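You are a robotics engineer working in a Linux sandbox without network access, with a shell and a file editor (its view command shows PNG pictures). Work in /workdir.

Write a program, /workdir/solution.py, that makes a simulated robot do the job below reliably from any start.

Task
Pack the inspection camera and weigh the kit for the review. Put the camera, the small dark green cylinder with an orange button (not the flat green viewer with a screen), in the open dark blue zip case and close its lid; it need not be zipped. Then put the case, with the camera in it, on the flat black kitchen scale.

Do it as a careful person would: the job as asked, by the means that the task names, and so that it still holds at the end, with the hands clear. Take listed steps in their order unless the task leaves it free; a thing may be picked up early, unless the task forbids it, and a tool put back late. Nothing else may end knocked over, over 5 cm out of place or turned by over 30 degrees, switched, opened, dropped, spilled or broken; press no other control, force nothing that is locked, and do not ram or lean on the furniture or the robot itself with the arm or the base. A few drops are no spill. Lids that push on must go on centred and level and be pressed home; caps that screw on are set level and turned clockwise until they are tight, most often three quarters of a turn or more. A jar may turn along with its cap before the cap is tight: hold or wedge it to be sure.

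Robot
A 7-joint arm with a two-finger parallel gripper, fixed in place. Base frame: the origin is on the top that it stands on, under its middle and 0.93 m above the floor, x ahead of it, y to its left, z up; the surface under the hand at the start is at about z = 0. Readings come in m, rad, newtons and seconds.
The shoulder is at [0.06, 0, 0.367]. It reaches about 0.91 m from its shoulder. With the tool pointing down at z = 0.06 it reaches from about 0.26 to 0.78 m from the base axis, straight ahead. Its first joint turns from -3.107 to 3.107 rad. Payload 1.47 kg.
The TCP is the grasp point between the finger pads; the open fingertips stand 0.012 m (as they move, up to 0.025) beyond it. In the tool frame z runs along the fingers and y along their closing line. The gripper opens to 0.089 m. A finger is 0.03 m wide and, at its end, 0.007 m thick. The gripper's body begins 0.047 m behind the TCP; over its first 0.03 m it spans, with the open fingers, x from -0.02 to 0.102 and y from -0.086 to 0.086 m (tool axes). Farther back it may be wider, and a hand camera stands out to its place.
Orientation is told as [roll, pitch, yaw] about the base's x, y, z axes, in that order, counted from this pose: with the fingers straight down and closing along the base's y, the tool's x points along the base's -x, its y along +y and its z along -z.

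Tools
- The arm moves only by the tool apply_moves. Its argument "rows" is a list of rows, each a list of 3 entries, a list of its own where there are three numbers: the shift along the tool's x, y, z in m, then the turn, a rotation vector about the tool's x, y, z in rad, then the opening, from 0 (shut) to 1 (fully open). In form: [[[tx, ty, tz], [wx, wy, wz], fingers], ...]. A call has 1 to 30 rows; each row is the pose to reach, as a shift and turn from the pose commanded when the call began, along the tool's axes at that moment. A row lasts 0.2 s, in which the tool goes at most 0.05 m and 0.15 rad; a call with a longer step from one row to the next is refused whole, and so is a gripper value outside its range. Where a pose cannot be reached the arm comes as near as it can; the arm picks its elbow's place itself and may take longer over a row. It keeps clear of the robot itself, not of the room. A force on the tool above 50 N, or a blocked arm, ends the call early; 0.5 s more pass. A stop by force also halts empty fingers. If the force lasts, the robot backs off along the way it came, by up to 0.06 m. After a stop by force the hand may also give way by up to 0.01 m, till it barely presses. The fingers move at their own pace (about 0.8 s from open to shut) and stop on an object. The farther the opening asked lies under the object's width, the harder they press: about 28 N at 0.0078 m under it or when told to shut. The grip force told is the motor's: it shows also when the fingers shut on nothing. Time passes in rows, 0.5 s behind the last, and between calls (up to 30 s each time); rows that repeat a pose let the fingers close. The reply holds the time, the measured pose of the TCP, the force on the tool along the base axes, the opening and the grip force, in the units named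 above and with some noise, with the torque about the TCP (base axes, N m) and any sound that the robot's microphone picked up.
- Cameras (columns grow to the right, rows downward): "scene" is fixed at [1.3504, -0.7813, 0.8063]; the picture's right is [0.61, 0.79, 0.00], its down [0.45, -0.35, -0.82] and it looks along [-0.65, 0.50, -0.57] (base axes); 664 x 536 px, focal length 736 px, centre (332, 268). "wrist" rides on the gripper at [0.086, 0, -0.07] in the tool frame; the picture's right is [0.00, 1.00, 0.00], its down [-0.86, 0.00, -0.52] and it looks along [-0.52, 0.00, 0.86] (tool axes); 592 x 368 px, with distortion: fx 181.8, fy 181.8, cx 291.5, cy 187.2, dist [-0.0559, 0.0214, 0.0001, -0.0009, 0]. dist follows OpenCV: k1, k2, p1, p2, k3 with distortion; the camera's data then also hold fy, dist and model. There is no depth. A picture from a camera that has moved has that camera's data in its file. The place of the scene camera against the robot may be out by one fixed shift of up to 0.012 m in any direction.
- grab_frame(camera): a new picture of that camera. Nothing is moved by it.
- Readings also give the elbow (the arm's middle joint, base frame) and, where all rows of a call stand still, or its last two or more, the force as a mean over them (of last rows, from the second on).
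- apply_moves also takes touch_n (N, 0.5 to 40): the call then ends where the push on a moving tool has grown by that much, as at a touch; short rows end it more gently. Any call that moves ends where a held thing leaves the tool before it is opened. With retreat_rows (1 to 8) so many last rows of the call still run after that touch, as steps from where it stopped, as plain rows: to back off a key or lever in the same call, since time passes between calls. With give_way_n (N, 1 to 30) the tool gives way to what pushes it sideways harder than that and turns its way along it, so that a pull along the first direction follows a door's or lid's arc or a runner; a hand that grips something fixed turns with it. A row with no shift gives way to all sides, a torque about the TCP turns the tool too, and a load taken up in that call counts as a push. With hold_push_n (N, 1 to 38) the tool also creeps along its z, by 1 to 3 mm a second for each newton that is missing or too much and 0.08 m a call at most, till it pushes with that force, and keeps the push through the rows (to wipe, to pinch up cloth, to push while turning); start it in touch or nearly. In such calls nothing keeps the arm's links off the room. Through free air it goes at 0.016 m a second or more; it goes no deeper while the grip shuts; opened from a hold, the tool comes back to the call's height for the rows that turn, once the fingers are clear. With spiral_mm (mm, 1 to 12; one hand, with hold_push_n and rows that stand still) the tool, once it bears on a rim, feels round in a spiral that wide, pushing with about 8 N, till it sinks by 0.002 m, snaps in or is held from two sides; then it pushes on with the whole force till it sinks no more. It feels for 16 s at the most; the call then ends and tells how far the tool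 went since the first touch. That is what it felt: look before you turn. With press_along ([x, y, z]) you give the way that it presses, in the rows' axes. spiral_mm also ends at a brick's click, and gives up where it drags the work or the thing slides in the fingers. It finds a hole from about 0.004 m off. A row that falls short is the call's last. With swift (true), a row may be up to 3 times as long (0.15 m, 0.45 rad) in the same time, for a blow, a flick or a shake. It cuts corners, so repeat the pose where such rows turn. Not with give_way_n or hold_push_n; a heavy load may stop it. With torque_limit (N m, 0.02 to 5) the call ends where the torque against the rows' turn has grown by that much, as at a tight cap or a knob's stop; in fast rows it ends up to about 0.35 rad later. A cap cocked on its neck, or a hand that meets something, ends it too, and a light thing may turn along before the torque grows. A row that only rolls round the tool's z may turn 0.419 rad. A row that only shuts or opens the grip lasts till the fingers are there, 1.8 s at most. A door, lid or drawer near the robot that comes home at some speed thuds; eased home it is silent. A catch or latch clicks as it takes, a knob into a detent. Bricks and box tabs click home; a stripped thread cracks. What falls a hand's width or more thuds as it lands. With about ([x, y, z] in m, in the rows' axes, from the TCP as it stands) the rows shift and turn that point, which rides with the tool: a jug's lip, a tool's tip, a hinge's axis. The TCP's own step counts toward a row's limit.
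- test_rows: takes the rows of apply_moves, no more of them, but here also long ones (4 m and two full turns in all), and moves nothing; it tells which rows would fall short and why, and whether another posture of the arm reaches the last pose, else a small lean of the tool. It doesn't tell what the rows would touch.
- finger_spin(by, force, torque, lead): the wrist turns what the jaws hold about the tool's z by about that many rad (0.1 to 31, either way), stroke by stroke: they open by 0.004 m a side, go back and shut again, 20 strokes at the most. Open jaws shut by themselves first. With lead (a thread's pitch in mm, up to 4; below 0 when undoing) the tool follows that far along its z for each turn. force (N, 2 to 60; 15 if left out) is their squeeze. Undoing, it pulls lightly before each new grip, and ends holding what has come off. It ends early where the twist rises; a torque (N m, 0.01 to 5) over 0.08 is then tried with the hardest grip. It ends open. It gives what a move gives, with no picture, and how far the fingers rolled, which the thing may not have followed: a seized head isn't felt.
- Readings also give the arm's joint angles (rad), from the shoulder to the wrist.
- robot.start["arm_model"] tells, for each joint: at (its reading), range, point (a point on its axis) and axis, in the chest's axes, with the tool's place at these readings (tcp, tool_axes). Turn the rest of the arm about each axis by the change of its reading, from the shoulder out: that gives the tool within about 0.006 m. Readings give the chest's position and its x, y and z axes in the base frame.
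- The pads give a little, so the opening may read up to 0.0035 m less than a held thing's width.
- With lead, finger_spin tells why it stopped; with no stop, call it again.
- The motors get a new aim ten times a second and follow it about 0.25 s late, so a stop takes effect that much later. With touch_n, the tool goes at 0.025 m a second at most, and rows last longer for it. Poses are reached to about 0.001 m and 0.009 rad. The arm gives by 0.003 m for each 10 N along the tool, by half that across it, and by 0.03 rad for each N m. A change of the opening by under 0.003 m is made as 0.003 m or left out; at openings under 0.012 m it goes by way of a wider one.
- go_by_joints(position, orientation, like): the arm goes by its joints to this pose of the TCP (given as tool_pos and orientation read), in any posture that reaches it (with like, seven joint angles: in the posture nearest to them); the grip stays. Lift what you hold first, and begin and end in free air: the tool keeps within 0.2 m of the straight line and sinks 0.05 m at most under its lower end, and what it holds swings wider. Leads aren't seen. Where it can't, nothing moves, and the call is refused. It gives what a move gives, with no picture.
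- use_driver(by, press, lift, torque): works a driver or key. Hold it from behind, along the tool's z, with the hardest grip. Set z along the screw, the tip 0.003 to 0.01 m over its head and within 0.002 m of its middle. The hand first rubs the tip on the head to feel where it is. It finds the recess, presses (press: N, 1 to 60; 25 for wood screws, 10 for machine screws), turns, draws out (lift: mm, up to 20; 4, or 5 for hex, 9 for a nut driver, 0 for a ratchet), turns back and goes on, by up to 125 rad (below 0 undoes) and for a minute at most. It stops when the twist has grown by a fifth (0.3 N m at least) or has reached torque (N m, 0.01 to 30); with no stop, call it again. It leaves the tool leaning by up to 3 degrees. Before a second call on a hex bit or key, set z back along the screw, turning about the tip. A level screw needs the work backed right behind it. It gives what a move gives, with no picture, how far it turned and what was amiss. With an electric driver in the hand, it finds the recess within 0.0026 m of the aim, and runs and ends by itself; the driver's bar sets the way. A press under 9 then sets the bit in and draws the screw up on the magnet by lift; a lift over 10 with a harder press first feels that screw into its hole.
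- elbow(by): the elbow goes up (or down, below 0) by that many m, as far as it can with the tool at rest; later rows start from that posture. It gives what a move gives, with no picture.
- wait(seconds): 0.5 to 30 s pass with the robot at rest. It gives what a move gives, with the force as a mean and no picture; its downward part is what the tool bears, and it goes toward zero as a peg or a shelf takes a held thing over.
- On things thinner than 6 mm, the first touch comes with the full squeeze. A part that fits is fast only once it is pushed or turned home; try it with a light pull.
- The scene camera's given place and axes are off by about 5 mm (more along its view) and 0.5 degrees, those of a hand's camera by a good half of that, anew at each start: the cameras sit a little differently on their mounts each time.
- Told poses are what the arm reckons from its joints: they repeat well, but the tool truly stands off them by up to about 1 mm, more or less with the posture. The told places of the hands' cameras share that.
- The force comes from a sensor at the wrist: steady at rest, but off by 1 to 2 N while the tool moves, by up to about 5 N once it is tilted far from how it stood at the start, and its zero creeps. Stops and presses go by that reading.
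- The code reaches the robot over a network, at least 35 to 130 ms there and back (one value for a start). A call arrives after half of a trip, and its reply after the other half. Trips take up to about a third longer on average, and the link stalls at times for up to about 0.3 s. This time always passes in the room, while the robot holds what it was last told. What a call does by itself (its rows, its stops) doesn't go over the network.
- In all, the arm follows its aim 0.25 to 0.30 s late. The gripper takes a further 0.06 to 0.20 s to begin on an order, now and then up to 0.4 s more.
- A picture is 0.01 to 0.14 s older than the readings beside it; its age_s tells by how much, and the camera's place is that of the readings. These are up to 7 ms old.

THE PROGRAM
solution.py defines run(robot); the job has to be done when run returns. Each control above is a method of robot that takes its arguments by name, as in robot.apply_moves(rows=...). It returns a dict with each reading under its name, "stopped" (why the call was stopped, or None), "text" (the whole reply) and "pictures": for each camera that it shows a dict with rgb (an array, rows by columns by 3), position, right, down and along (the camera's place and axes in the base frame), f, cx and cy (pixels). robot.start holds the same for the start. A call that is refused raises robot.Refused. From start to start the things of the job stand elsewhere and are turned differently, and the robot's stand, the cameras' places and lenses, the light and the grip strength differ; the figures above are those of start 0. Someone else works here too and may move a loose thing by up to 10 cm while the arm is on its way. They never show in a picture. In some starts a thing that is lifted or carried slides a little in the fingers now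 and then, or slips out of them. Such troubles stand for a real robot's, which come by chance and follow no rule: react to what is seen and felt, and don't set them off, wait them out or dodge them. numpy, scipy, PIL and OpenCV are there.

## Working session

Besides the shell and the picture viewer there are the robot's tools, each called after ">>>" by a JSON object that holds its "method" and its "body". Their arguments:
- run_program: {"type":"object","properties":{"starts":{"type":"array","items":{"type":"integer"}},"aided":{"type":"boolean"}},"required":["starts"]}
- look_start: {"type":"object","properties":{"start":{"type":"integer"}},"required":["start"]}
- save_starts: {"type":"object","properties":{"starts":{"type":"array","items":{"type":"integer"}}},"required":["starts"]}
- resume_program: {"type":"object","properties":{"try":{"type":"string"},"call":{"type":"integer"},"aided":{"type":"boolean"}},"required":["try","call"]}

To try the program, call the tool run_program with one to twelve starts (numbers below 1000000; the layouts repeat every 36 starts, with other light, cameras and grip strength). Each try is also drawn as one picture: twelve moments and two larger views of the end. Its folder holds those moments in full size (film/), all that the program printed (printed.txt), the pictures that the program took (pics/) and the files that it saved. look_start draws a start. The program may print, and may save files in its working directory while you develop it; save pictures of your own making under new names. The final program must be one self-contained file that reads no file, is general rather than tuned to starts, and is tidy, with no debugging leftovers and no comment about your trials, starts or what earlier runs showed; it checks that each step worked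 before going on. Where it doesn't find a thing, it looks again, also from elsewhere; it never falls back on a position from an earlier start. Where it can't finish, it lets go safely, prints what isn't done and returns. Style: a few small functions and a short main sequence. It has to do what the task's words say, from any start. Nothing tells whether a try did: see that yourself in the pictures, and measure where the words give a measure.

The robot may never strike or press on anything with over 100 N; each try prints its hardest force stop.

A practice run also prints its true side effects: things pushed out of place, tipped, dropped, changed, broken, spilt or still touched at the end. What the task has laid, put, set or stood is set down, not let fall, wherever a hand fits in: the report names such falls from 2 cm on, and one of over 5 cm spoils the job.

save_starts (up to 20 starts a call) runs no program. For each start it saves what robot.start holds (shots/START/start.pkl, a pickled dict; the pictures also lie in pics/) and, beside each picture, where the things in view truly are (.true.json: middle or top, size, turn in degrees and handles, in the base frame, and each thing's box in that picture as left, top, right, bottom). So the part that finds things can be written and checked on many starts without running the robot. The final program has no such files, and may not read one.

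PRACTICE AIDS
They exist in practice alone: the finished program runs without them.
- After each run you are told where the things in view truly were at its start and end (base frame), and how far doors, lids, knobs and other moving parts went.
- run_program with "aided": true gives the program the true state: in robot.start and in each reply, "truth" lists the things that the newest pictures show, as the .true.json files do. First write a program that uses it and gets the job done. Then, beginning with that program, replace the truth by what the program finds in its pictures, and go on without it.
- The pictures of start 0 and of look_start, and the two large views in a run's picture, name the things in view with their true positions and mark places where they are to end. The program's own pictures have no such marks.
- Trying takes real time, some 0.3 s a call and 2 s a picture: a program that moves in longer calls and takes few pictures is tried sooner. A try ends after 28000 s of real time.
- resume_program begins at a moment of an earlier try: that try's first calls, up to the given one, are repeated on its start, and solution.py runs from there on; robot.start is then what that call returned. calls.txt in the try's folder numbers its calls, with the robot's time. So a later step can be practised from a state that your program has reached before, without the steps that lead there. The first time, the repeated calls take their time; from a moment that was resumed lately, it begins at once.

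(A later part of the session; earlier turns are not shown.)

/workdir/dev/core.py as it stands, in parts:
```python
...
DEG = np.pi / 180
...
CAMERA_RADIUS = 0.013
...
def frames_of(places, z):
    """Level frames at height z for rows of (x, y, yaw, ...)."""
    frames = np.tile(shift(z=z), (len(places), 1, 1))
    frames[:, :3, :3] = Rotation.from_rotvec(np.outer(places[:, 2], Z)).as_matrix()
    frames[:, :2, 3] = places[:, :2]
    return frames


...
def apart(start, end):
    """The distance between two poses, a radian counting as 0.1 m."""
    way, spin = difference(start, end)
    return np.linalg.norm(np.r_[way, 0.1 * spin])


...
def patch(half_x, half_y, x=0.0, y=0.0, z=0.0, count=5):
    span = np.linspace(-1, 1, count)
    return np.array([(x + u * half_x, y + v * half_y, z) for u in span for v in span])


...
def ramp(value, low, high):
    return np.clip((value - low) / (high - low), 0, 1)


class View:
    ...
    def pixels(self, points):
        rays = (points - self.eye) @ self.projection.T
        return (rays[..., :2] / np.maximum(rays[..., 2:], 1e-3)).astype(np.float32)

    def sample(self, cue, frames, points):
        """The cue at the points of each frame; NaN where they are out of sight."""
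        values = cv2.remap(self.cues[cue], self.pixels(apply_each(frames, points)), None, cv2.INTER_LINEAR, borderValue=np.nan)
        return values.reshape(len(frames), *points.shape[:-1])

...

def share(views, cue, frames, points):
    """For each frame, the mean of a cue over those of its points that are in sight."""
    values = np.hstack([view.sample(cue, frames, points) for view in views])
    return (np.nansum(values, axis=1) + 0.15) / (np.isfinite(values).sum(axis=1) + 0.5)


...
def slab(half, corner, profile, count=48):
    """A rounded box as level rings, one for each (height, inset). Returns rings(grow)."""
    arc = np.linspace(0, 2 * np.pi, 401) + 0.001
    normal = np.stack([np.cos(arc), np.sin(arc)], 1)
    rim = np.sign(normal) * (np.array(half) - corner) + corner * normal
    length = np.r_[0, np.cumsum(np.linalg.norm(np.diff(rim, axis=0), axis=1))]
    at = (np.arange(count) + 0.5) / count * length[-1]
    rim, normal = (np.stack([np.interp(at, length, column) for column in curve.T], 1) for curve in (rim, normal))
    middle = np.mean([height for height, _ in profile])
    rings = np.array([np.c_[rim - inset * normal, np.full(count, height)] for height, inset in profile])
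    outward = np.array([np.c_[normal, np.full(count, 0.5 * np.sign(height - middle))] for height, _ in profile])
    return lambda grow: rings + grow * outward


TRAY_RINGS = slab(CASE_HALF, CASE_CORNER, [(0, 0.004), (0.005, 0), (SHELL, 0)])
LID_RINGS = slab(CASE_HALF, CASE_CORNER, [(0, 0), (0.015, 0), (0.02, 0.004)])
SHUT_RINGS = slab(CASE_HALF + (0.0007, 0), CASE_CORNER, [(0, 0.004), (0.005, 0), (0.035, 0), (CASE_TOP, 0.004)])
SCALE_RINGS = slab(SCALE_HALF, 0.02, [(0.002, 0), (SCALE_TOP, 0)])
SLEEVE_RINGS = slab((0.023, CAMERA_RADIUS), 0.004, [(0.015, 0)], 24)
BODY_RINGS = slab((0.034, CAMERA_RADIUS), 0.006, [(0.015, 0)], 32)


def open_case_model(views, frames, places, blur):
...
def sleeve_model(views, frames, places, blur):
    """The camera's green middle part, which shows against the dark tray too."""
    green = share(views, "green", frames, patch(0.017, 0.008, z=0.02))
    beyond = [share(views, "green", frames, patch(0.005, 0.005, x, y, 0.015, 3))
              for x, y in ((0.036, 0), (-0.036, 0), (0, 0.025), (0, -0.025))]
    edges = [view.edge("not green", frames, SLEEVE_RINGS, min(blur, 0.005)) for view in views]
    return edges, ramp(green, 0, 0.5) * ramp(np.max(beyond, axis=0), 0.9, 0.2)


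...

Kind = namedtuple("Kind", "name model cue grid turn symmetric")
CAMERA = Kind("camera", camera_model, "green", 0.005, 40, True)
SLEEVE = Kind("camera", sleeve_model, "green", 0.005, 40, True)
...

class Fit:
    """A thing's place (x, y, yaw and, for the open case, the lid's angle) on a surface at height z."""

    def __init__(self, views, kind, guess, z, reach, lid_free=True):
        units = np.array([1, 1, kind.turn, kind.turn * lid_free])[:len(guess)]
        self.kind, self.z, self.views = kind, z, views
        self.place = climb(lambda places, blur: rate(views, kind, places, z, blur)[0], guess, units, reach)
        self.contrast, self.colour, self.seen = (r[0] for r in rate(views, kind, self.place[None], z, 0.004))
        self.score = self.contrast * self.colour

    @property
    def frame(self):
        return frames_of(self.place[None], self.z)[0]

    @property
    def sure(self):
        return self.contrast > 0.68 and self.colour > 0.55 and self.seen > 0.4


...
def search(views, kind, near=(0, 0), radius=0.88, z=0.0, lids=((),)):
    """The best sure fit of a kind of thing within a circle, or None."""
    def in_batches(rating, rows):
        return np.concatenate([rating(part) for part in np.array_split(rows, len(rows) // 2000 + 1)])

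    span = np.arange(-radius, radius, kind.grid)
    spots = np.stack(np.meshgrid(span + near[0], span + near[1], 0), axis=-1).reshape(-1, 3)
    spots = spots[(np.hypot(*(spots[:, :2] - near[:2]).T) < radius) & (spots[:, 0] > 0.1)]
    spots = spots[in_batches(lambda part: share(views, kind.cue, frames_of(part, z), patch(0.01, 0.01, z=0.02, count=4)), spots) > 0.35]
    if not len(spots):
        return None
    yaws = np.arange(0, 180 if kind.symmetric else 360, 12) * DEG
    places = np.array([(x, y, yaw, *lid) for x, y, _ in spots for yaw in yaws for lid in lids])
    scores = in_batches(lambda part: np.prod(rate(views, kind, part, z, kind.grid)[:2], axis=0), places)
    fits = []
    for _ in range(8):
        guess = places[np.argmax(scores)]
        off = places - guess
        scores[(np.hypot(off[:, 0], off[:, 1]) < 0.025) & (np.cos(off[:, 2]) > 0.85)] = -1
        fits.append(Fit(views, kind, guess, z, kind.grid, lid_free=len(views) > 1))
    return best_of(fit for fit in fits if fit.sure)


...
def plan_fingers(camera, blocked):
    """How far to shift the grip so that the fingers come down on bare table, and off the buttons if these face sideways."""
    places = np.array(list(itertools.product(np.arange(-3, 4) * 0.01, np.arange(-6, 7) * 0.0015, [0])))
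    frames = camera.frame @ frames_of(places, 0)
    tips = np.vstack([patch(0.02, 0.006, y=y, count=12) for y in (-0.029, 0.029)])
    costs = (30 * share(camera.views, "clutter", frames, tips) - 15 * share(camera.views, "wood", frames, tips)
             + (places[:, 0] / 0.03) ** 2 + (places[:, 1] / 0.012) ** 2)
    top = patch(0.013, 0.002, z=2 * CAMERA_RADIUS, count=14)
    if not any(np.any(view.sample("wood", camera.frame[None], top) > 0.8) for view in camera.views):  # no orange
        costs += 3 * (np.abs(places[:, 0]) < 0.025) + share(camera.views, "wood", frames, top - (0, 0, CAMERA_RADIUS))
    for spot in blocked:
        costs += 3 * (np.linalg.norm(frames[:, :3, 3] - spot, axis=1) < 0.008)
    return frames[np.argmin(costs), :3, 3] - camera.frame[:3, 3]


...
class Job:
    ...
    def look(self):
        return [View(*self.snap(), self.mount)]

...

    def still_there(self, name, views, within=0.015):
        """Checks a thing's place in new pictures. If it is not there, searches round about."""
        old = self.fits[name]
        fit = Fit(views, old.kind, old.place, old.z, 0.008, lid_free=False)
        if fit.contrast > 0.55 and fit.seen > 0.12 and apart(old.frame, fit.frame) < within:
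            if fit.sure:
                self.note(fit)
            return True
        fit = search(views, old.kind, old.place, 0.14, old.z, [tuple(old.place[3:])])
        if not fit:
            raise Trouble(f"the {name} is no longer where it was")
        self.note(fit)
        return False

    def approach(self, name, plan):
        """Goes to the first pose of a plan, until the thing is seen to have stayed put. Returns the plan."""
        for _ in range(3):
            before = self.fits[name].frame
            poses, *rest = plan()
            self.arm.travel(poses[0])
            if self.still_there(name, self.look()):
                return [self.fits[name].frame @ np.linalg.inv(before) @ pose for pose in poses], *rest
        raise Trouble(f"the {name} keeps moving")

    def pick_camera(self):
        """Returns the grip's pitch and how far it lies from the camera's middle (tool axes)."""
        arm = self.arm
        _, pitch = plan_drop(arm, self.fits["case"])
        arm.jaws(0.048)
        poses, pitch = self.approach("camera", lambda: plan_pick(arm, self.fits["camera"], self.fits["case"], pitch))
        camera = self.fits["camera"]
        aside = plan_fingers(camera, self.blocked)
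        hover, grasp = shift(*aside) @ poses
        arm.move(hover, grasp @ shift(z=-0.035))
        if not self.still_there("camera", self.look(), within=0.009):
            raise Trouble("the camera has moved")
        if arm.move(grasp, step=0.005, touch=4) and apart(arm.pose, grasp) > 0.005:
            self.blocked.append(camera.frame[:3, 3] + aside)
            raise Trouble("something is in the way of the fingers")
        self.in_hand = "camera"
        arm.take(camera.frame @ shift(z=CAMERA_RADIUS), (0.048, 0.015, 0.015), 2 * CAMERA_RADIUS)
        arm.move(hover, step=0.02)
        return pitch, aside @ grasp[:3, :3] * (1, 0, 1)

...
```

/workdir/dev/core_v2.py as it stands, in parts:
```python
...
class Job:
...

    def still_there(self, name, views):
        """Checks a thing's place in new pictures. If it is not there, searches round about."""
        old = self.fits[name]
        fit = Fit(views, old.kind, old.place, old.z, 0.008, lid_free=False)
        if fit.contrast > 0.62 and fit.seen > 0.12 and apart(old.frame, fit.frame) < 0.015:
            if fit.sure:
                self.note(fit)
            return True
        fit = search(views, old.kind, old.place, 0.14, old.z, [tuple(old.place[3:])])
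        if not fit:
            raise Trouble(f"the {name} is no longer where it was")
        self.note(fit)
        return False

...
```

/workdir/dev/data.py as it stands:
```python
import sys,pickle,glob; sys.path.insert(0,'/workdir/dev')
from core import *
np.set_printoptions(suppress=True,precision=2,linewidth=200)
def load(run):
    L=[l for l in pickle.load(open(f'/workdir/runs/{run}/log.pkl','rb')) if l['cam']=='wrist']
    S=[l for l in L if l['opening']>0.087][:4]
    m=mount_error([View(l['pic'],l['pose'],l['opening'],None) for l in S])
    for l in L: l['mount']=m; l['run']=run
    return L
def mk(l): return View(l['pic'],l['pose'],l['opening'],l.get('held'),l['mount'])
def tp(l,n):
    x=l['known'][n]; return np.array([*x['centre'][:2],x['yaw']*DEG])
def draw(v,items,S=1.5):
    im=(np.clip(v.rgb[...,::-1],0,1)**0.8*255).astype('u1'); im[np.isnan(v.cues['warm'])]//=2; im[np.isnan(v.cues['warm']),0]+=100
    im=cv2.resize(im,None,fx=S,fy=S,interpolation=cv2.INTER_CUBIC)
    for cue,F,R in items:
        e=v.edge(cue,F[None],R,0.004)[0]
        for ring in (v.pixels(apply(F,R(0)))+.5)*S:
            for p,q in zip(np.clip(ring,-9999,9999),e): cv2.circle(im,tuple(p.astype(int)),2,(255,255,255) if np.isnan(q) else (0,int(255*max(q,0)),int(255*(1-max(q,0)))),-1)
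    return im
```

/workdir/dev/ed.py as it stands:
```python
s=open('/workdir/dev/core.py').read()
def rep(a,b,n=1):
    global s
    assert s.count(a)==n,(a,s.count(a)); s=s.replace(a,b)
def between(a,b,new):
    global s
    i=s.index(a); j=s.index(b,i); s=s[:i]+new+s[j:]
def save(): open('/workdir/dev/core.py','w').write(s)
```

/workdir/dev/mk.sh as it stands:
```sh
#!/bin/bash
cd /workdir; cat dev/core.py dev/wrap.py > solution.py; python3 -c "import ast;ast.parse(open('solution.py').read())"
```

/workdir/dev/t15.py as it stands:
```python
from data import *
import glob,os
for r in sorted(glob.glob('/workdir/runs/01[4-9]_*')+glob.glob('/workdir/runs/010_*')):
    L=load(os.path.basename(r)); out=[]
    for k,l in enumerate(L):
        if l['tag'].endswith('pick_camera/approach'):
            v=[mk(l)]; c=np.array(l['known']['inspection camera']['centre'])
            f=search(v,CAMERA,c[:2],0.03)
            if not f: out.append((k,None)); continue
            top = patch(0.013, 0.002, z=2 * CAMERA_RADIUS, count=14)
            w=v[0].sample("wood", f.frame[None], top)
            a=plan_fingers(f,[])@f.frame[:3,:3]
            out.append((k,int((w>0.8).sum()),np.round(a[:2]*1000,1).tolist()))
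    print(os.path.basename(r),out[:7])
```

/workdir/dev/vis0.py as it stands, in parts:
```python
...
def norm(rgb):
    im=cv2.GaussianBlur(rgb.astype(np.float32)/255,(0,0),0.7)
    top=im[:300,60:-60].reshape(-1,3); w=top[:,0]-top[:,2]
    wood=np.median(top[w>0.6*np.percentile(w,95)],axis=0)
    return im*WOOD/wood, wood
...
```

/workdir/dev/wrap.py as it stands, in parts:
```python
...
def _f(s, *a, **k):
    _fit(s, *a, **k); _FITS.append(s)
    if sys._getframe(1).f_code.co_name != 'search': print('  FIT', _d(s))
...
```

```bash
cd /workdir/dev; cat > t16.py <<'E'
from data import *
import core,glob,os,pickle
runs=sorted(glob.glob('/workdir/runs/01[4-9]_*'))
D=[]
for r in runs:
    L=load(os.path.basename(r))
    for k,l in enumerate(L[:30]):
        T={x['name']:x for x in l['truth'] or []}
        if 'inspection camera' not in T: continue
        c=np.array(T['inspection camera']['centre'])
        tag=l['tag'].split('/')[-1] if 'pick' in l['tag'] or 'survey' in l['tag'] else l['tag']
        if tag not in('approach','pick_camera','pack','look_at') or c[2]>0.02: continue
        if 'camera power button' in T: d=(c-T['camera power button']['centre'])[:2]; d/=np.linalg.norm(d)
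        elif '82' in r and abs(c[0]-0.502)<0.002: d=np.array([np.cos(48*DEG),np.sin(48*DEG)])
        else: continue
        tray=c[2]>0.015
        if tag=='look_at' and k>12: continue
        D.append((tag+('T' if tray and tag=='look_at' else ''),l,c,d,tray,os.path.basename(r),k))
pickle.dump(D,open('/tmp/D.pkl','wb')); print(len(D))
E
python3 t16.py; cat > t17.py <<'E'
from data import *
import core,pickle,collections
D=pickle.load(open('/tmp/D.pkl','rb'))
R=CAMERA_RADIUS
def barrel(half,corner,count,sides,k=1.0,z0=0.015):
    flat=slab((half,R),corner,[(z0,0)],count)
    bulge=np.sqrt(np.maximum(0,R**2-flat(0)[...,1:2]**2))*Z*k
    return lambda grow: flat(grow)+np.reshape(sides,(-1,1,1))*bulge
V={'flat':(core.SLEEVE_RINGS,core.BODY_RINGS),
 'saddle':(barrel(.023,.004,24,[1],z0=.013),barrel(.034,.006,32,[1,-1],z0=.013)),
 'saddle21':(barrel(.021,.003,24,[1],z0=.013),barrel(.031,.005,32,[1,-1],z0=.013)),
 }
res=collections.defaultdict(list)
for tag,l,c,d,tray,r,k in D:
    v=[mk(l)]
    for n,(a,b) in V.items():
        core.SLEEVE_RINGS,core.BODY_RINGS=a,b
        f=Fit(v,SLEEVE if tray else CAMERA,np.r_[c[:2]-0.009*d,np.arctan2(d[1],d[0])],0.005*tray,0.008)
        if f.seen<0.6: continue
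        e=f.place[:2]-c[:2]
        res[tag,n].append((1000*e@d,1000*np.cross(np.r_[d,0],np.r_[e,0])[2],f.contrast,f.colour))
for key in sorted(res):
    a=np.array(res[key]); print(key,len(a),'along %.1f±%.1f [%.1f %.1f] lat %.1f±%.1f max %.1f c %.2f min %.2f col min %.2f'%(a[:,0].mean(),a[:,0].std(),a[:,0].min(),a[:,0].max(),a[:,1].mean(),a[:,1].std(),abs(a[:,1]).max(),a[:,2].mean(),a[:,2].min(),a[:,3].min()))
E
python3 t17.py
```

```text
125
('approach', 'flat') 32 along -7.8±3.6 [-12.2 -2.3] lat 0.3±0.7 max 2.0 c 0.88 min 0.83 col min 1.00
('approach', 'saddle') 32 along -5.7±1.4 [-7.9 -2.7] lat 0.3±0.8 max 2.2 c 0.87 min 0.82 col min 1.00
('approach', 'saddle21') 32 along -6.4±2.3 [-9.2 4.4] lat 0.3±0.8 max 2.2 c 0.86 min 0.79 col min 0.92
('look_at', 'flat') 32 along -6.8±1.9 [-10.2 -3.9] lat -0.1±1.4 max 4.0 c 0.88 min 0.71 col min 0.71
('look_at', 'saddle') 32 along -5.6±1.0 [-7.6 -4.3] lat -0.2±1.4 max 4.1 c 0.88 min 0.74 col min 0.68
('look_at', 'saddle21') 32 along -6.7±0.9 [-9.3 -5.1] lat -0.2±1.5 max 4.7 c 0.85 min 0.69 col min 0.65
('look_atT', 'flat') 3 along -4.7±2.1 [-7.5 -2.4] lat 0.3±0.2 max 0.5 c 0.71 min 0.69 col min 1.00
('look_atT', 'saddle') 3 along -3.8±0.5 [-4.3 -3.1] lat 0.2±0.2 max 0.5 c 0.72 min 0.71 col min 1.00
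('look_atT', 'saddle21') 3 along -4.9±0.2 [-5.2 -4.7] lat 0.2±0.3 max 0.5 c 0.68 min 0.67 col min 1.00
('pack', 'flat') 18 along -5.4±3.8 [-13.4 -1.5] lat 0.0±0.8 max 1.8 c 0.76 min 0.68 col min 1.00
('pack', 'saddle') 18 along -4.9±0.7 [-6.2 -3.1] lat 0.1±0.8 max 1.8 c 0.79 min 0.73 col min 1.00
('pack', 'saddle21') 18 along -5.2±0.7 [-6.8 -3.5] lat 0.1±0.8 max 2.0 c 0.72 min 0.66 col min 0.99
('pick_camera', 'flat') 30 along -10.1±6.6 [-20.3 -1.6] lat 0.2±0.7 max 2.3 c 0.83 min 0.76 col min 0.87
('pick_camera', 'saddle') 30 along -5.3±3.3 [-14.1 4.9] lat 0.4±0.9 max 2.7 c 0.85 min 0.77 col min 0.59
('pick_camera', 'saddle21') 30 along -7.3±2.3 [-16.1 -3.8] lat 0.3±0.8 max 2.4 c 0.82 min 0.74 col min 0.64
```

```bash
cd /workdir/dev; sed -i "s/^V={'flat'.*/V={/; s/ 'saddle21'.*/ 's25':(barrel(.0245,.004,24,[1],z0=.013),barrel(.034,.006,32,[1,-1],z0=.013)),'s25b':(barrel(.024,.004,24,[1],z0=.014,k=.9),barrel(.036,.006,32,[1,-1],z0=.014,k=.9)),/" t17.py; sed -i "s/^        res\[tag,n\]/        if n=='saddle' and (abs(1000*e@d+5.5)>4 or f.colour<.8): print(tag,r,k,round(1000*e@d,1),round(f.contrast,2),round(f.colour,2),round(f.seen,2))\n        res[tag,n]/" t17.py; python3 t17.py
```

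```text
pick_camera 014_start117 5 0.5 0.82 0.9 1.0
pick_camera 014_start82 5 -14.1 0.83 1.0 0.95
pick_camera 014_start82 11 4.9 0.79 0.83 1.0
pick_camera 016_start117 5 0.2 0.85 0.91 1.0
look_at 018_start91 0 -6.3 0.74 0.68 1.0
pick_camera 019_start82 5 -7.5 0.83 0.61 1.0
pick_camera 019_start82 11 -7.7 0.8 0.6 1.0
pick_camera 019_start82 17 -8.0 0.81 0.59 1.0
pick_camera 019_start82 23 -7.8 0.81 0.61 1.0
('approach', 's25') 32 along -7.0±3.6 [-14.3 -2.0] lat 0.3±0.8 max 2.2 c 0.88 min 0.82 col min 1.00
('approach', 's25b') 32 along -4.6±2.4 [-8.4 -0.5] lat 0.3±0.7 max 2.1 c 0.86 min 0.81 col min 0.92
('approach', 'saddle') 32 along -5.7±1.4 [-7.9 -2.7] lat 0.3±0.8 max 2.2 c 0.87 min 0.82 col min 1.00
('look_at', 's25') 32 along -5.5±1.3 [-7.6 -3.2] lat -0.2±1.4 max 3.9 c 0.88 min 0.74 col min 0.67
('look_at', 's25b') 32 along -4.2±1.5 [-8.9 -1.5] lat -0.1±1.3 max 3.4 c 0.86 min 0.75 col min 0.80
('look_at', 'saddle') 32 along -5.6±1.0 [-7.6 -4.3] lat -0.2±1.4 max 4.1 c 0.88 min 0.74 col min 0.68
('look_atT', 's25') 3 along -4.0±0.9 [-5.3 -3.1] lat 0.2±0.2 max 0.6 c 0.73 min 0.71 col min 1.00
('look_atT', 's25b') 3 along -3.9±0.7 [-4.5 -2.9] lat 0.2±0.2 max 0.5 c 0.73 min 0.68 col min 1.00
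('look_atT', 'saddle') 3 along -3.8±0.5 [-4.3 -3.1] lat 0.2±0.2 max 0.5 c 0.72 min 0.71 col min 1.00
('pack', 's25') 18 along -4.7±1.7 [-7.3 -1.9] lat 0.1±0.8 max 1.8 c 0.77 min 0.72 col min 1.00
('pack', 's25b') 18 along -4.8±1.0 [-6.7 -3.0] lat 0.0±0.7 max 1.7 c 0.79 min 0.74 col min 1.00
('pack', 'saddle') 18 along -4.9±0.7 [-6.2 -3.1] lat 0.1±0.8 max 1.8 c 0.79 min 0.73 col min 1.00
('pick_camera', 's25') 30 along -5.4±3.3 [-14.1 0.7] lat 0.3±0.8 max 1.9 c 0.85 min 0.78 col min 0.61
('pick_camera', 's25b') 30 along -5.2±4.1 [-15.7 0.9] lat 0.3±0.8 max 2.3 c 0.84 min 0.77 col min 0.63
('pick_camera', 'saddle') 30 along -5.3±3.3 [-14.1 4.9] lat 0.4±0.9 max 2.7 c 0.85 min 0.77 col min 0.59
```

```bash
cd /workdir/dev; python3 - <<'E'
from ed import *
rep('''    return lambda grow: rings + grow * outward


''','''    return lambda grow: rings + grow * outward


def barrel(half_length, corner, sides, count):
    """A lying cylinder as rings that arch over its top (side 1) or under it (side -1) at the ends."""
    level = slab((half_length, CAMERA_RADIUS), corner, [(CAMERA_RADIUS, 0)], count)
    arch = np.sqrt(np.maximum(0, CAMERA_RADIUS ** 2 - level(0)[..., 1:2] ** 2)) * Z
    return lambda grow: level(grow) + np.reshape(sides, (-1, 1, 1)) * arch


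''')
rep('''SLEEVE_RINGS = slab((0.023, CAMERA_RADIUS), 0.004, [(0.015, 0)], 24)
BODY_RINGS = slab((0.034, CAMERA_RADIUS), 0.006, [(0.015, 0)], 32)
''','''SLEEVE_RINGS = barrel(0.023, 0.004, [1], 24)
BODY_RINGS = barrel(0.034, 0.006, [1, -1], 32)
''')
rep('def still_there(self, name, views, within=0.015):','def still_there(self, name, views):')
rep('apart(old.frame, fit.frame) < within:','apart(old.frame, fit.frame) < 0.015:')
rep('self.look(), within=0.009)','self.look())')
rep('top = patch(0.013, 0.002,','top = patch(0.016, 0.002,')
save()
E
python3 t15.py | cut -c1-150 | grep -v "\[0.0, 0.0\])\]$"; cd ..; bash dev/mk.sh
cat > dev/t18.py <<'E'
# false-positive margin of the camera search over logged surveys
from data import *
import core,glob,os
F=[]; _f=Fit.__init__
def f(s,*a,**k): _f(s,*a,**k); F.append(s)
Fit.__init__=f
out=[]
for r in sorted(glob.glob('/workdir/runs/01[04-9]_*')):
    L=load(os.path.basename(r))
    V=[mk(l) for l in L[:4]]; F.clear(); b=search(V,CAMERA)
    c=np.array(L[0]['known'].get('inspection camera',L[3]['known']['inspection camera'])['centre'][:2])
    o=[x for x in F if np.hypot(*(x.place[:2]-c))>0.03]; o=max(o,key=lambda x:x.score,default=None)
    out.append(f"{r[-3:]}:{np.hypot(*(b.place[:2]-c))*1000:.0f}mm {b.score:.2f}/"+(f"{o.score:.2f}{'!' if o.sure else ''}" if o else '-'))
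print(' '.join(out))
E
cd dev; python3 t18.py
```

```text
010_start82 [(4, 0, [30.0, 6.0])]
010_start85 [(4, 0, [-30.0, -0.0])]
014_start82 [(4, 0, [-30.0, -6.0]), (10, 56, [0.0, 0.0]), (16, 0, [30.0, 0.0])]
014_start88 [(4, 0, [-30.0, -4.5])]
015_start82 [(4, 0, [-30.0, -6.0])]
016_start89 [(4, 0, [-30.0, -6.0])]
017_start91 [(4, 56, [0.0, 0.0]), (10, 0, [-30.0, 0.0]), (16, 48, [0.0, 3.0]), (22, 0, [-30.0, -0.0]), (28, 56, [10.0, -0.0]), (34, 42, [0.0, -3.0]), 
018_start91 [(4, 0, [30.0, -0.0])]
019_start82 [(4, 0, [-30.0, 0.0]), (10, 0, [30.0, 0.0]), (16, 0, [30.0, -0.0]), (22, 0, [30.0, -0.0])]
t78:5mm 0.89/0.43 t79:6mm 0.86/0.42 t80:7mm 0.86/0.40 t81:6mm 0.79/0.48 t82:7mm 0.87/0.33 t83:6mm 0.86/0.45 t84:3mm 0.85/0.53 t85:7mm 0.85/0.45 117:5mm 0.82/0.50 t82:6mm 0.86/0.70 t86:5mm 0.78/0.48 t88:6mm 0.84/0.39 t89:6mm 0.89/0.53 t82:6mm 0.87/0.67 117:5mm 0.85/0.35 t86:5mm 0.87/0.46 t87:5mm 0.84/0.45 t88:6mm 0.81/0.39 t89:5mm 0.87/0.50 t90:5mm 0.87/0.64! t91:7mm 0.90/0.47 t92:6mm 0.91/0.41 t93:7mm 0.90/0.43 t94:5mm 0.74/0.61 t95:4mm 0.88/0.42 t96:5mm 0.90/0.55 t97:7mm 0.87/0.37 t98:5mm 0.90/0.39 t91:6mm 0.49/0.42 t82:7mm 0.93/0.45
```

```bash
cd /workdir/dev; cat > t19.py <<'E'
from data import *
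import core
F=[]; _f=Fit.__init__
def f(s,*a,**k): _f(s,*a,**k); F.append(s)
Fit.__init__=f
for r,k in (('010_start82',4),('010_start85',4),('014_start88',4),('017_start91',10)):
    l=load(r)[k]; v=[mk(l)]; c=np.array(l['known']['inspection camera']['centre']); F.clear()
    b=search(v,CAMERA,c[:2],0.03)
    print(r,c,[(np.round((x.place[:2]-c[:2])*1000).tolist(),round(x.place[2]/DEG),round(x.contrast,2),round(x.colour,2)) for x in F[:4]], round(b.place[2]/DEG))
    top = patch(0.016, 0.002, z=2 * CAMERA_RADIUS, count=14)
    print(np.round(v[0].sample("wood", b.frame[None], top)[0].reshape(14,14)[:,7],1), np.round((b.place[:2]-c[:2])*1000))
E
python3 t19.py
```

```text
010_start82 [0.4  0.06 0.01] [([-5.0, 4.0], 142, np.float64(0.84), np.float64(1.0)), ([-8.0, -0.0], -5, np.float64(0.54), np.float64(0.85)), ([4.0, -3.0], 143, np.float64(0.88), np.float64(1.0)), ([11.0, -4.0], 36, np.float64(0.43), np.float64(0.56))] 143
[0. 0. 0. 0. 0. 0. 0. 0. 0. 0. 0. 0. 0. 0.] [ 4. -3.]
010_start85 [0.4  0.06 0.01] [([-10.0, 10.0], 143, np.float64(0.81), np.float64(0.9)), ([5.0, -2.0], 139, np.float64(0.84), np.float64(0.91)), ([5.0, -2.0], -37, np.float64(0.86), np.float64(0.94)), ([3.0, -13.0], 47, np.float64(0.41), np.float64(0.59))] -37
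[0. 0. 0. 0. 0. 0. 0. 0. 0. 0. 0. 0. 0. 0.] [ 5. -2.]
014_start88 [0.36 0.09 0.01] [([-6.0, 5.0], 143, np.float64(0.84), np.float64(1.0)), ([-3.0, 10.0], 112, np.float64(0.51), np.float64(0.93)), ([-9.0, 0.0], -5, np.float64(0.53), np.float64(1.0)), ([3.0, -2.0], 143, np.float64(0.87), np.float64(0.98))] -37
[0. 0. 0. 0. 0. 0. 0. 0. 0. 0. 0. 0. 0. 0.] [ 3. -2.]
017_start91 [0.36 0.02 0.01] [([-12.0, 7.0], 155, np.float64(0.76), np.float64(1.0)), ([5.0, -1.0], 155, np.float64(0.85), np.float64(1.0)), ([5.0, -1.0], -25, np.float64(0.85), np.float64(1.0)), ([15.0, 4.0], 49, np.float64(0.47), np.float64(0.76))] 155
[0. 0. 0. 0. 0. 0. 0. 0. 0. 0. 0. 0. 0. 0.] [ 5. -1.]
```

```bash
cd /workdir/dev; python3 - <<'E'
from ed import *
rep('top = patch(0.016, 0.002, z=2 * CAMERA_RADIUS, count=14)','top = patch(0.022, 0.002, z=2 * CAMERA_RADIUS, count=20)')
rep('''share(camera.views, "wood", frames, top - (0, 0, CAMERA_RADIUS))''','''share(camera.views, "wood", frames, top * 0.5)''')
rep('''    beyond = [share(views, "green", frames, patch(0.005, 0.005, x, y, 0.015, 3))
              for x, y in ((0.036, 0), (-0.036, 0), (0, 0.025), (0, -0.025))]
''','''    front, back, left, right = (share(views, "green", frames, patch(0.004, 0.004, x, y, 0.018, 3))
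                                for x, y in ((0.035, 0), (-0.035, 0), (0, 0.022), (0, -0.022)))
''')
rep('ramp(np.max(beyond, axis=0), 0.9, 0.2)','ramp(np.max([front, back, (left + right) / 2], axis=0), 0.9, 0.2)')
save()
E
sed -i 's/top = patch(0.013, 0.002, z=2 \* CAMERA_RADIUS, count=14)/top = patch(0.022, 0.002, z=2 * CAMERA_RADIUS, count=20)/' t15.py
python3 t15.py | cut -c1-150 | grep -v "\[0.0, 0.0\])\]$"; python3 t18.py; python3 t17.py | grep saddle
```

```text
014_start82 [(4, 40, [0.0, 0.0]), (10, 97, [0.0, 0.0]), (16, 0, [30.0, 0.0])]
017_start91 [(4, 80, [0.0, 0.0]), (10, 40, [0.0, 0.0]), (16, 100, [0.0, 3.0]), (22, 30, [0.0, 0.0]), (28, 97, [10.0, -0.0]), (34, 100, [0.0, -3.0]), (
019_start82 [(4, 0, [-30.0, 0.0]), (10, 0, [30.0, 0.0]), (16, 0, [30.0, -0.0]), (22, 0, [30.0, -0.0])]
t78:5mm 0.89/0.48 t79:6mm 0.86/0.50 t80:7mm 0.86/0.55 t81:6mm 0.79/0.50 t82:7mm 0.87/0.41 t83:6mm 0.86/0.48 t84:3mm 0.85/0.55 t85:7mm 0.85/0.65 117:5mm 0.82/0.51 t82:6mm 0.86/0.70 t86:5mm 0.78/0.45 t88:6mm 0.84/0.50 t89:6mm 0.89/0.49 t82:6mm 0.87/0.67 117:5mm 0.85/0.51 t86:5mm 0.87/0.50 t87:5mm 0.84/0.56 t88:6mm 0.81/0.51 t89:5mm 0.87/0.50 t90:5mm 0.87/0.64! t91:7mm 0.90/0.54 t92:6mm 0.91/0.52 t93:7mm 0.90/0.46 t94:5mm 0.74/0.61 t95:4mm 0.88/0.47 t96:5mm 0.90/0.55 t97:7mm 0.87/0.54 t98:5mm 0.90/0.48 t91:6mm 0.49/0.52 t82:7mm 0.93/0.53
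('approach', 'saddle') 32 along -5.7±1.4 [-7.9 -2.7] lat 0.3±0.8 max 2.2 c 0.87 min 0.82 col min 1.00
('look_at', 'saddle') 32 along -5.6±1.0 [-7.6 -4.3] lat -0.2±1.4 max 4.1 c 0.88 min 0.74 col min 0.68
('look_atT', 'saddle') 3 along -3.8±0.5 [-4.3 -3.1] lat 0.2±0.2 max 0.5 c 0.72 min 0.71 col min 1.00
('pack', 'saddle') 18 along -4.9±0.7 [-6.2 -3.1] lat 0.1±0.8 max 1.8 c 0.79 min 0.73 col min 1.00
('pick_camera', 'saddle') 30 along -5.3±3.3 [-14.1 4.9] lat 0.4±0.9 max 2.7 c 0.85 min 0.77 col min 0.79
```

```bash
cd /workdir/dev; python3 - <<'E'
from data import *
ims=[]
for r,ks in (('018_start91',(0,1)),('017_start94',(0,)),('017_start90',(0,)),('014_start82',(0,))):
  L=load(r); V=[mk(l) for l in L[:4]]; b=search(V,CAMERA); print(r,b.place,b.contrast,b.colour,b.seen,[round(float(share([v],"green",b.frame[None],patch(0.017,0.008,z=0.02))[0]),2) for v in V])
  for k in ks:
    v=V[k]; im=(np.clip(v.rgb[...,::-1],0,1)**0.8*255).astype('u1'); g=np.repeat((np.nan_to_num(v.cues['green'])*255).astype('u1')[...,None],3,2)
    c=np.clip(v.pixels(b.frame[:3,3]).astype(int),(50,50),(540,310))
    ims.append(np.vstack([cv2.resize(x[c[1]-50:c[1]+50,c[0]-50:c[0]+50],(250,250),interpolation=cv2.INTER_CUBIC) for x in (im,g)]))
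cv2.imwrite('/tmp/a.png',np.hstack(ims))
E
```

```text
018_start91 [0.35 0.02 2.75] 0.7379314668716923 0.6576702641505822 1.0 [0.33, 0.3, 0.3, 0.3]
017_start94 [0.36 0.1  2.49] 0.8609884323612336 0.8639656515682445 1.0 [0.43, 0.3, 0.3, 0.3]
017_start90 [0.36 0.1  2.51] 0.8727831071422946 1.0 1.0 [0.55, 0.3, 0.3, 0.3]
014_start82 [0.39 0.06 2.49] 0.8599189758300781 1.0 1.0535714285714286 [0.59, 0.3, 0.3, 0.3]
```

View /tmp/a.png

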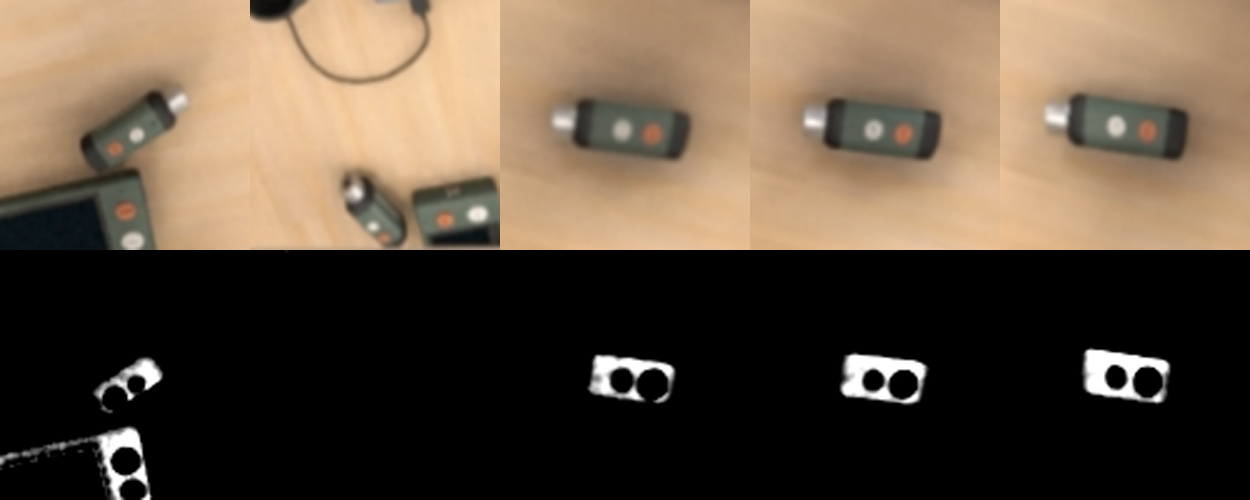

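```bash
cd /workdir/dev; python3 - <<'E'
from ed import *
rep('patch(0.017, 0.008, z=0.02))','patch(0.019, 0.008, z=0.022, count=7))')
rep('ramp(green, 0, 0.5) *','ramp(green, 0, 0.4) *')
rep('count=4)), spots) > 0.35]','count=4)), spots) > 0.3]')
rep('if fit.contrast > 0.55 and fit.seen > 0.12 and','if fit.contrast > 0.55 and fit.colour > 0.25 and fit.seen > 0.12 and')
save()
E
python3 t18.py; python3 t17.py | grep saddle; cd ..; bash dev/mk.sh; grep -h "FIT open" runs/01[5-7]*/full.txt | grep -o "col=[0-9.]*" | sort | head -4
```

```text
t78:5mm 0.89/0.48 t79:6mm 0.86/0.52 t80:7mm 0.86/0.55 t81:6mm 0.86/0.50 t82:7mm 0.87/0.41 t83:6mm 0.86/0.48 t84:3mm 0.85/0.55 t85:7mm 0.85/0.66 117:5mm 0.86/0.53 t82:6mm 0.86/0.70 t86:5mm 0.79/0.52 t88:6mm 0.84/0.50 t89:6mm 0.89/0.48 t82:6mm 0.87/0.67 117:5mm 0.86/0.51 t86:5mm 0.87/0.50 t87:5mm 0.84/0.56 t88:6mm 0.81/0.50 t89:5mm 0.87/0.51 t90:5mm 0.87/0.64! t91:7mm 0.90/0.54 t92:6mm 0.91/0.52 t93:7mm 0.90/0.46 t94:5mm 0.86/0.61 t95:4mm 0.88/0.44 t96:5mm 0.90/0.55 t97:7mm 0.90/0.54 t98:5mm 0.90/0.48 t91:14mm 0.53/0.52 t82:7mm 0.93/0.53
('approach', 'saddle') 32 along -5.7±1.4 [-7.9 -2.7] lat 0.3±0.8 max 2.2 c 0.87 min 0.82 col min 1.00
('look_at', 'saddle') 32 along -5.6±1.0 [-7.6 -4.3] lat -0.2±1.4 max 4.1 c 0.88 min 0.74 col min 0.85
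('look_atT', 'saddle') 3 along -3.8±0.5 [-4.3 -3.1] lat 0.2±0.2 max 0.5 c 0.72 min 0.71 col min 1.00
('pack', 'saddle') 18 along -4.9±0.7 [-6.2 -3.1] lat 0.1±0.8 max 1.8 c 0.79 min 0.73 col min 1.00
('pick_camera', 'saddle') 30 along -5.3±3.3 [-14.1 4.9] lat 0.4±0.9 max 2.7 c 0.85 min 0.77 col min 0.79
col=0.41
col=0.44
col=0.44
col=0.44
```

```bash
cd /workdir/dev; python3 - <<'E'
from ed import *
rep('count=4)), spots) > 0.3]','count=4)), spots) > kind.share]')
between('Kind = namedtuple(','class Fit:','''# Where `cue` fills `share` of a small patch, places are tried on a `grid`; a sure fit's outline has this `contrast`.
Kind = namedtuple("Kind", "name model cue share grid turn symmetric contrast")
CAMERA = Kind("camera", camera_model, "green", 0.12, 0.005, 40, True, 0.6)
SLEEVE = Kind("camera", sleeve_model, "green", 0.12, 0.005, 40, True, 0.55)
OPEN_CASE = Kind("case", open_case_model, "navy", 0.35, 0.01, 15, False, 0.68)
SHUT_CASE = Kind("case", shut_case_model, "navy", 0.35, 0.01, 15, True, 0.68)
SCALE = Kind("scale", scale_model, "black", 0.35, 0.012, 12, False, 0.68)


''')
rep('return self.contrast > 0.68 and','return self.contrast > self.kind.contrast and')
save()
E
python3 t18.py; cat > t20.py <<'E'
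from data import *
import core,time
F=[]; _f=Fit.__init__
def f(s,*a,**k): _f(s,*a,**k); F.append(s)
Fit.__init__=f
L=load('017_start91'); c=np.array([0.356,0.023]); out=[]
for k,l in enumerate(L):
    if k>5 and l['tag']=='survey/look_at' and L[k-1]['tag']!='survey/look_at':
        V=[mk(l) for l in L[k:k+4]]; F.clear(); t=time.time(); b=search(V,CAMERA); t=time.time()-t
        o=max([x for x in F if np.hypot(*(x.place[:2]-c))>0.03],key=lambda x:x.score,default=None)
        out.append(f"{np.hypot(*(b.place[:2]-c))*1000:.0f}mm {b.contrast:.2f}*{b.colour:.2f}/"+(f"{o.score:.2f}{'!' if o.sure else ''}" if o else '-')+f' {t:.1f}s')
print(out)
E
python3 t20.py
```

```text
t78:5mm 0.89/0.48 t79:6mm 0.86/0.52 t80:7mm 0.86/0.55! t81:6mm 0.86/0.50 t82:7mm 0.87/0.41 t83:6mm 0.86/0.48 t84:3mm 0.85/0.55 t85:7mm 0.85/0.66! 117:5mm 0.86/0.53 t82:6mm 0.86/0.70 t86:5mm 0.79/0.52 t88:6mm 0.84/0.50 t89:6mm 0.89/0.48 t82:6mm 0.87/0.67 117:5mm 0.86/0.51 t86:5mm 0.87/0.50 t87:5mm 0.84/0.56 t88:6mm 0.81/0.50 t89:5mm 0.87/0.51 t90:5mm 0.87/0.64! t91:7mm 0.90/0.54! t92:6mm 0.91/0.52 t93:7mm 0.90/0.46 t94:5mm 0.86/0.61 t95:4mm 0.88/0.44 t96:5mm 0.90/0.55 t97:7mm 0.90/0.54 t98:5mm 0.90/0.48 t91:7mm 0.62/0.52 t82:7mm 0.93/0.53
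['7mm 0.87*1.00/0.54 11.2s', '6mm 0.89*1.00/0.44 10.7s', '7mm 0.90*1.00/0.47 10.2s', '7mm 0.90*1.00/0.55 10.6s', '7mm 0.90*1.00/0.55 11.7s', '7mm 0.91*1.00/0.48 11.8s', '7mm 0.91*1.00/0.48 11.7s', '7mm 0.90*1.00/0.48 11.4s', '7mm 0.91*1.00/0.48 11.2s', '7mm 0.91*1.00/0.47 12.0s', '7mm 0.90*1.00/0.48 13.9s']
```

```bash
cd /workdir/dev; python3 - <<'E'
from ed import *
rep('''def share(views, cue, frames, points):
    """For each frame, the mean of a cue over those of its points that are in sight."""
    values = np.hstack([view.sample(cue, frames, points) for view in views])
    return (np.nansum(values, axis=1) + 0.15) /''','''def share(views, cue, frames, points, unseen=0.3):
    """For each frame, the mean of a cue over those of its points that are in sight."""
    values = np.hstack([view.sample(cue, frames, points) for view in views])
    return (np.nansum(values, axis=1) + 0.5 * unseen) /''')
rep('''    spots = spots[in_batches(lambda part: share(views, kind.cue, frames_of(part, z), patch(0.01, 0.01, z=0.02, count=4)), spots) > kind.share]
''','''    probe = patch(0.01, 0.01, z=0.02, count=4)
    spots = spots[in_batches(lambda part: share(views, kind.cue, frames_of(part, z), probe, unseen=0), spots) > kind.fill]
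''')
rep('name model cue share grid','name model cue fill grid')
rep('# Where `cue` fills `share` of a small patch, places are tried on a `grid`; a sure fit\'s outline has this `contrast`.','# Places are tried on a `grid` where the `cue` has this `fill`; `turn` is in rad per m of a step; a sure fit has this `contrast`.')
rep('if fit.contrast > 0.55 and fit.colour','if fit.contrast > 0.6 and fit.colour')
save()
E
python3 t20.py; cd ..; bash dev/mk.sh; grep -h "FIT " runs/01[0-9]*/full.txt | grep -v camera | grep -o " c=[0-9.]*" | sort | head -4
```

```text
['7mm 0.87*1.00/0.54 0.8s', '6mm 0.89*1.00/0.44 1.1s', '7mm 0.90*1.00/0.47 0.7s', '7mm 0.90*1.00/0.55 0.7s', '7mm 0.90*1.00/0.55 0.6s', '7mm 0.91*1.00/0.48 0.6s', '7mm 0.91*1.00/0.48 0.7s', '7mm 0.90*1.00/0.48 0.6s', '7mm 0.91*1.00/0.48 0.6s', '7mm 0.91*1.00/0.47 0.7s', '7mm 0.90*1.00/0.48 0.6s']
 c=0.47
 c=0.66
 c=0.67
 c=0.68
```

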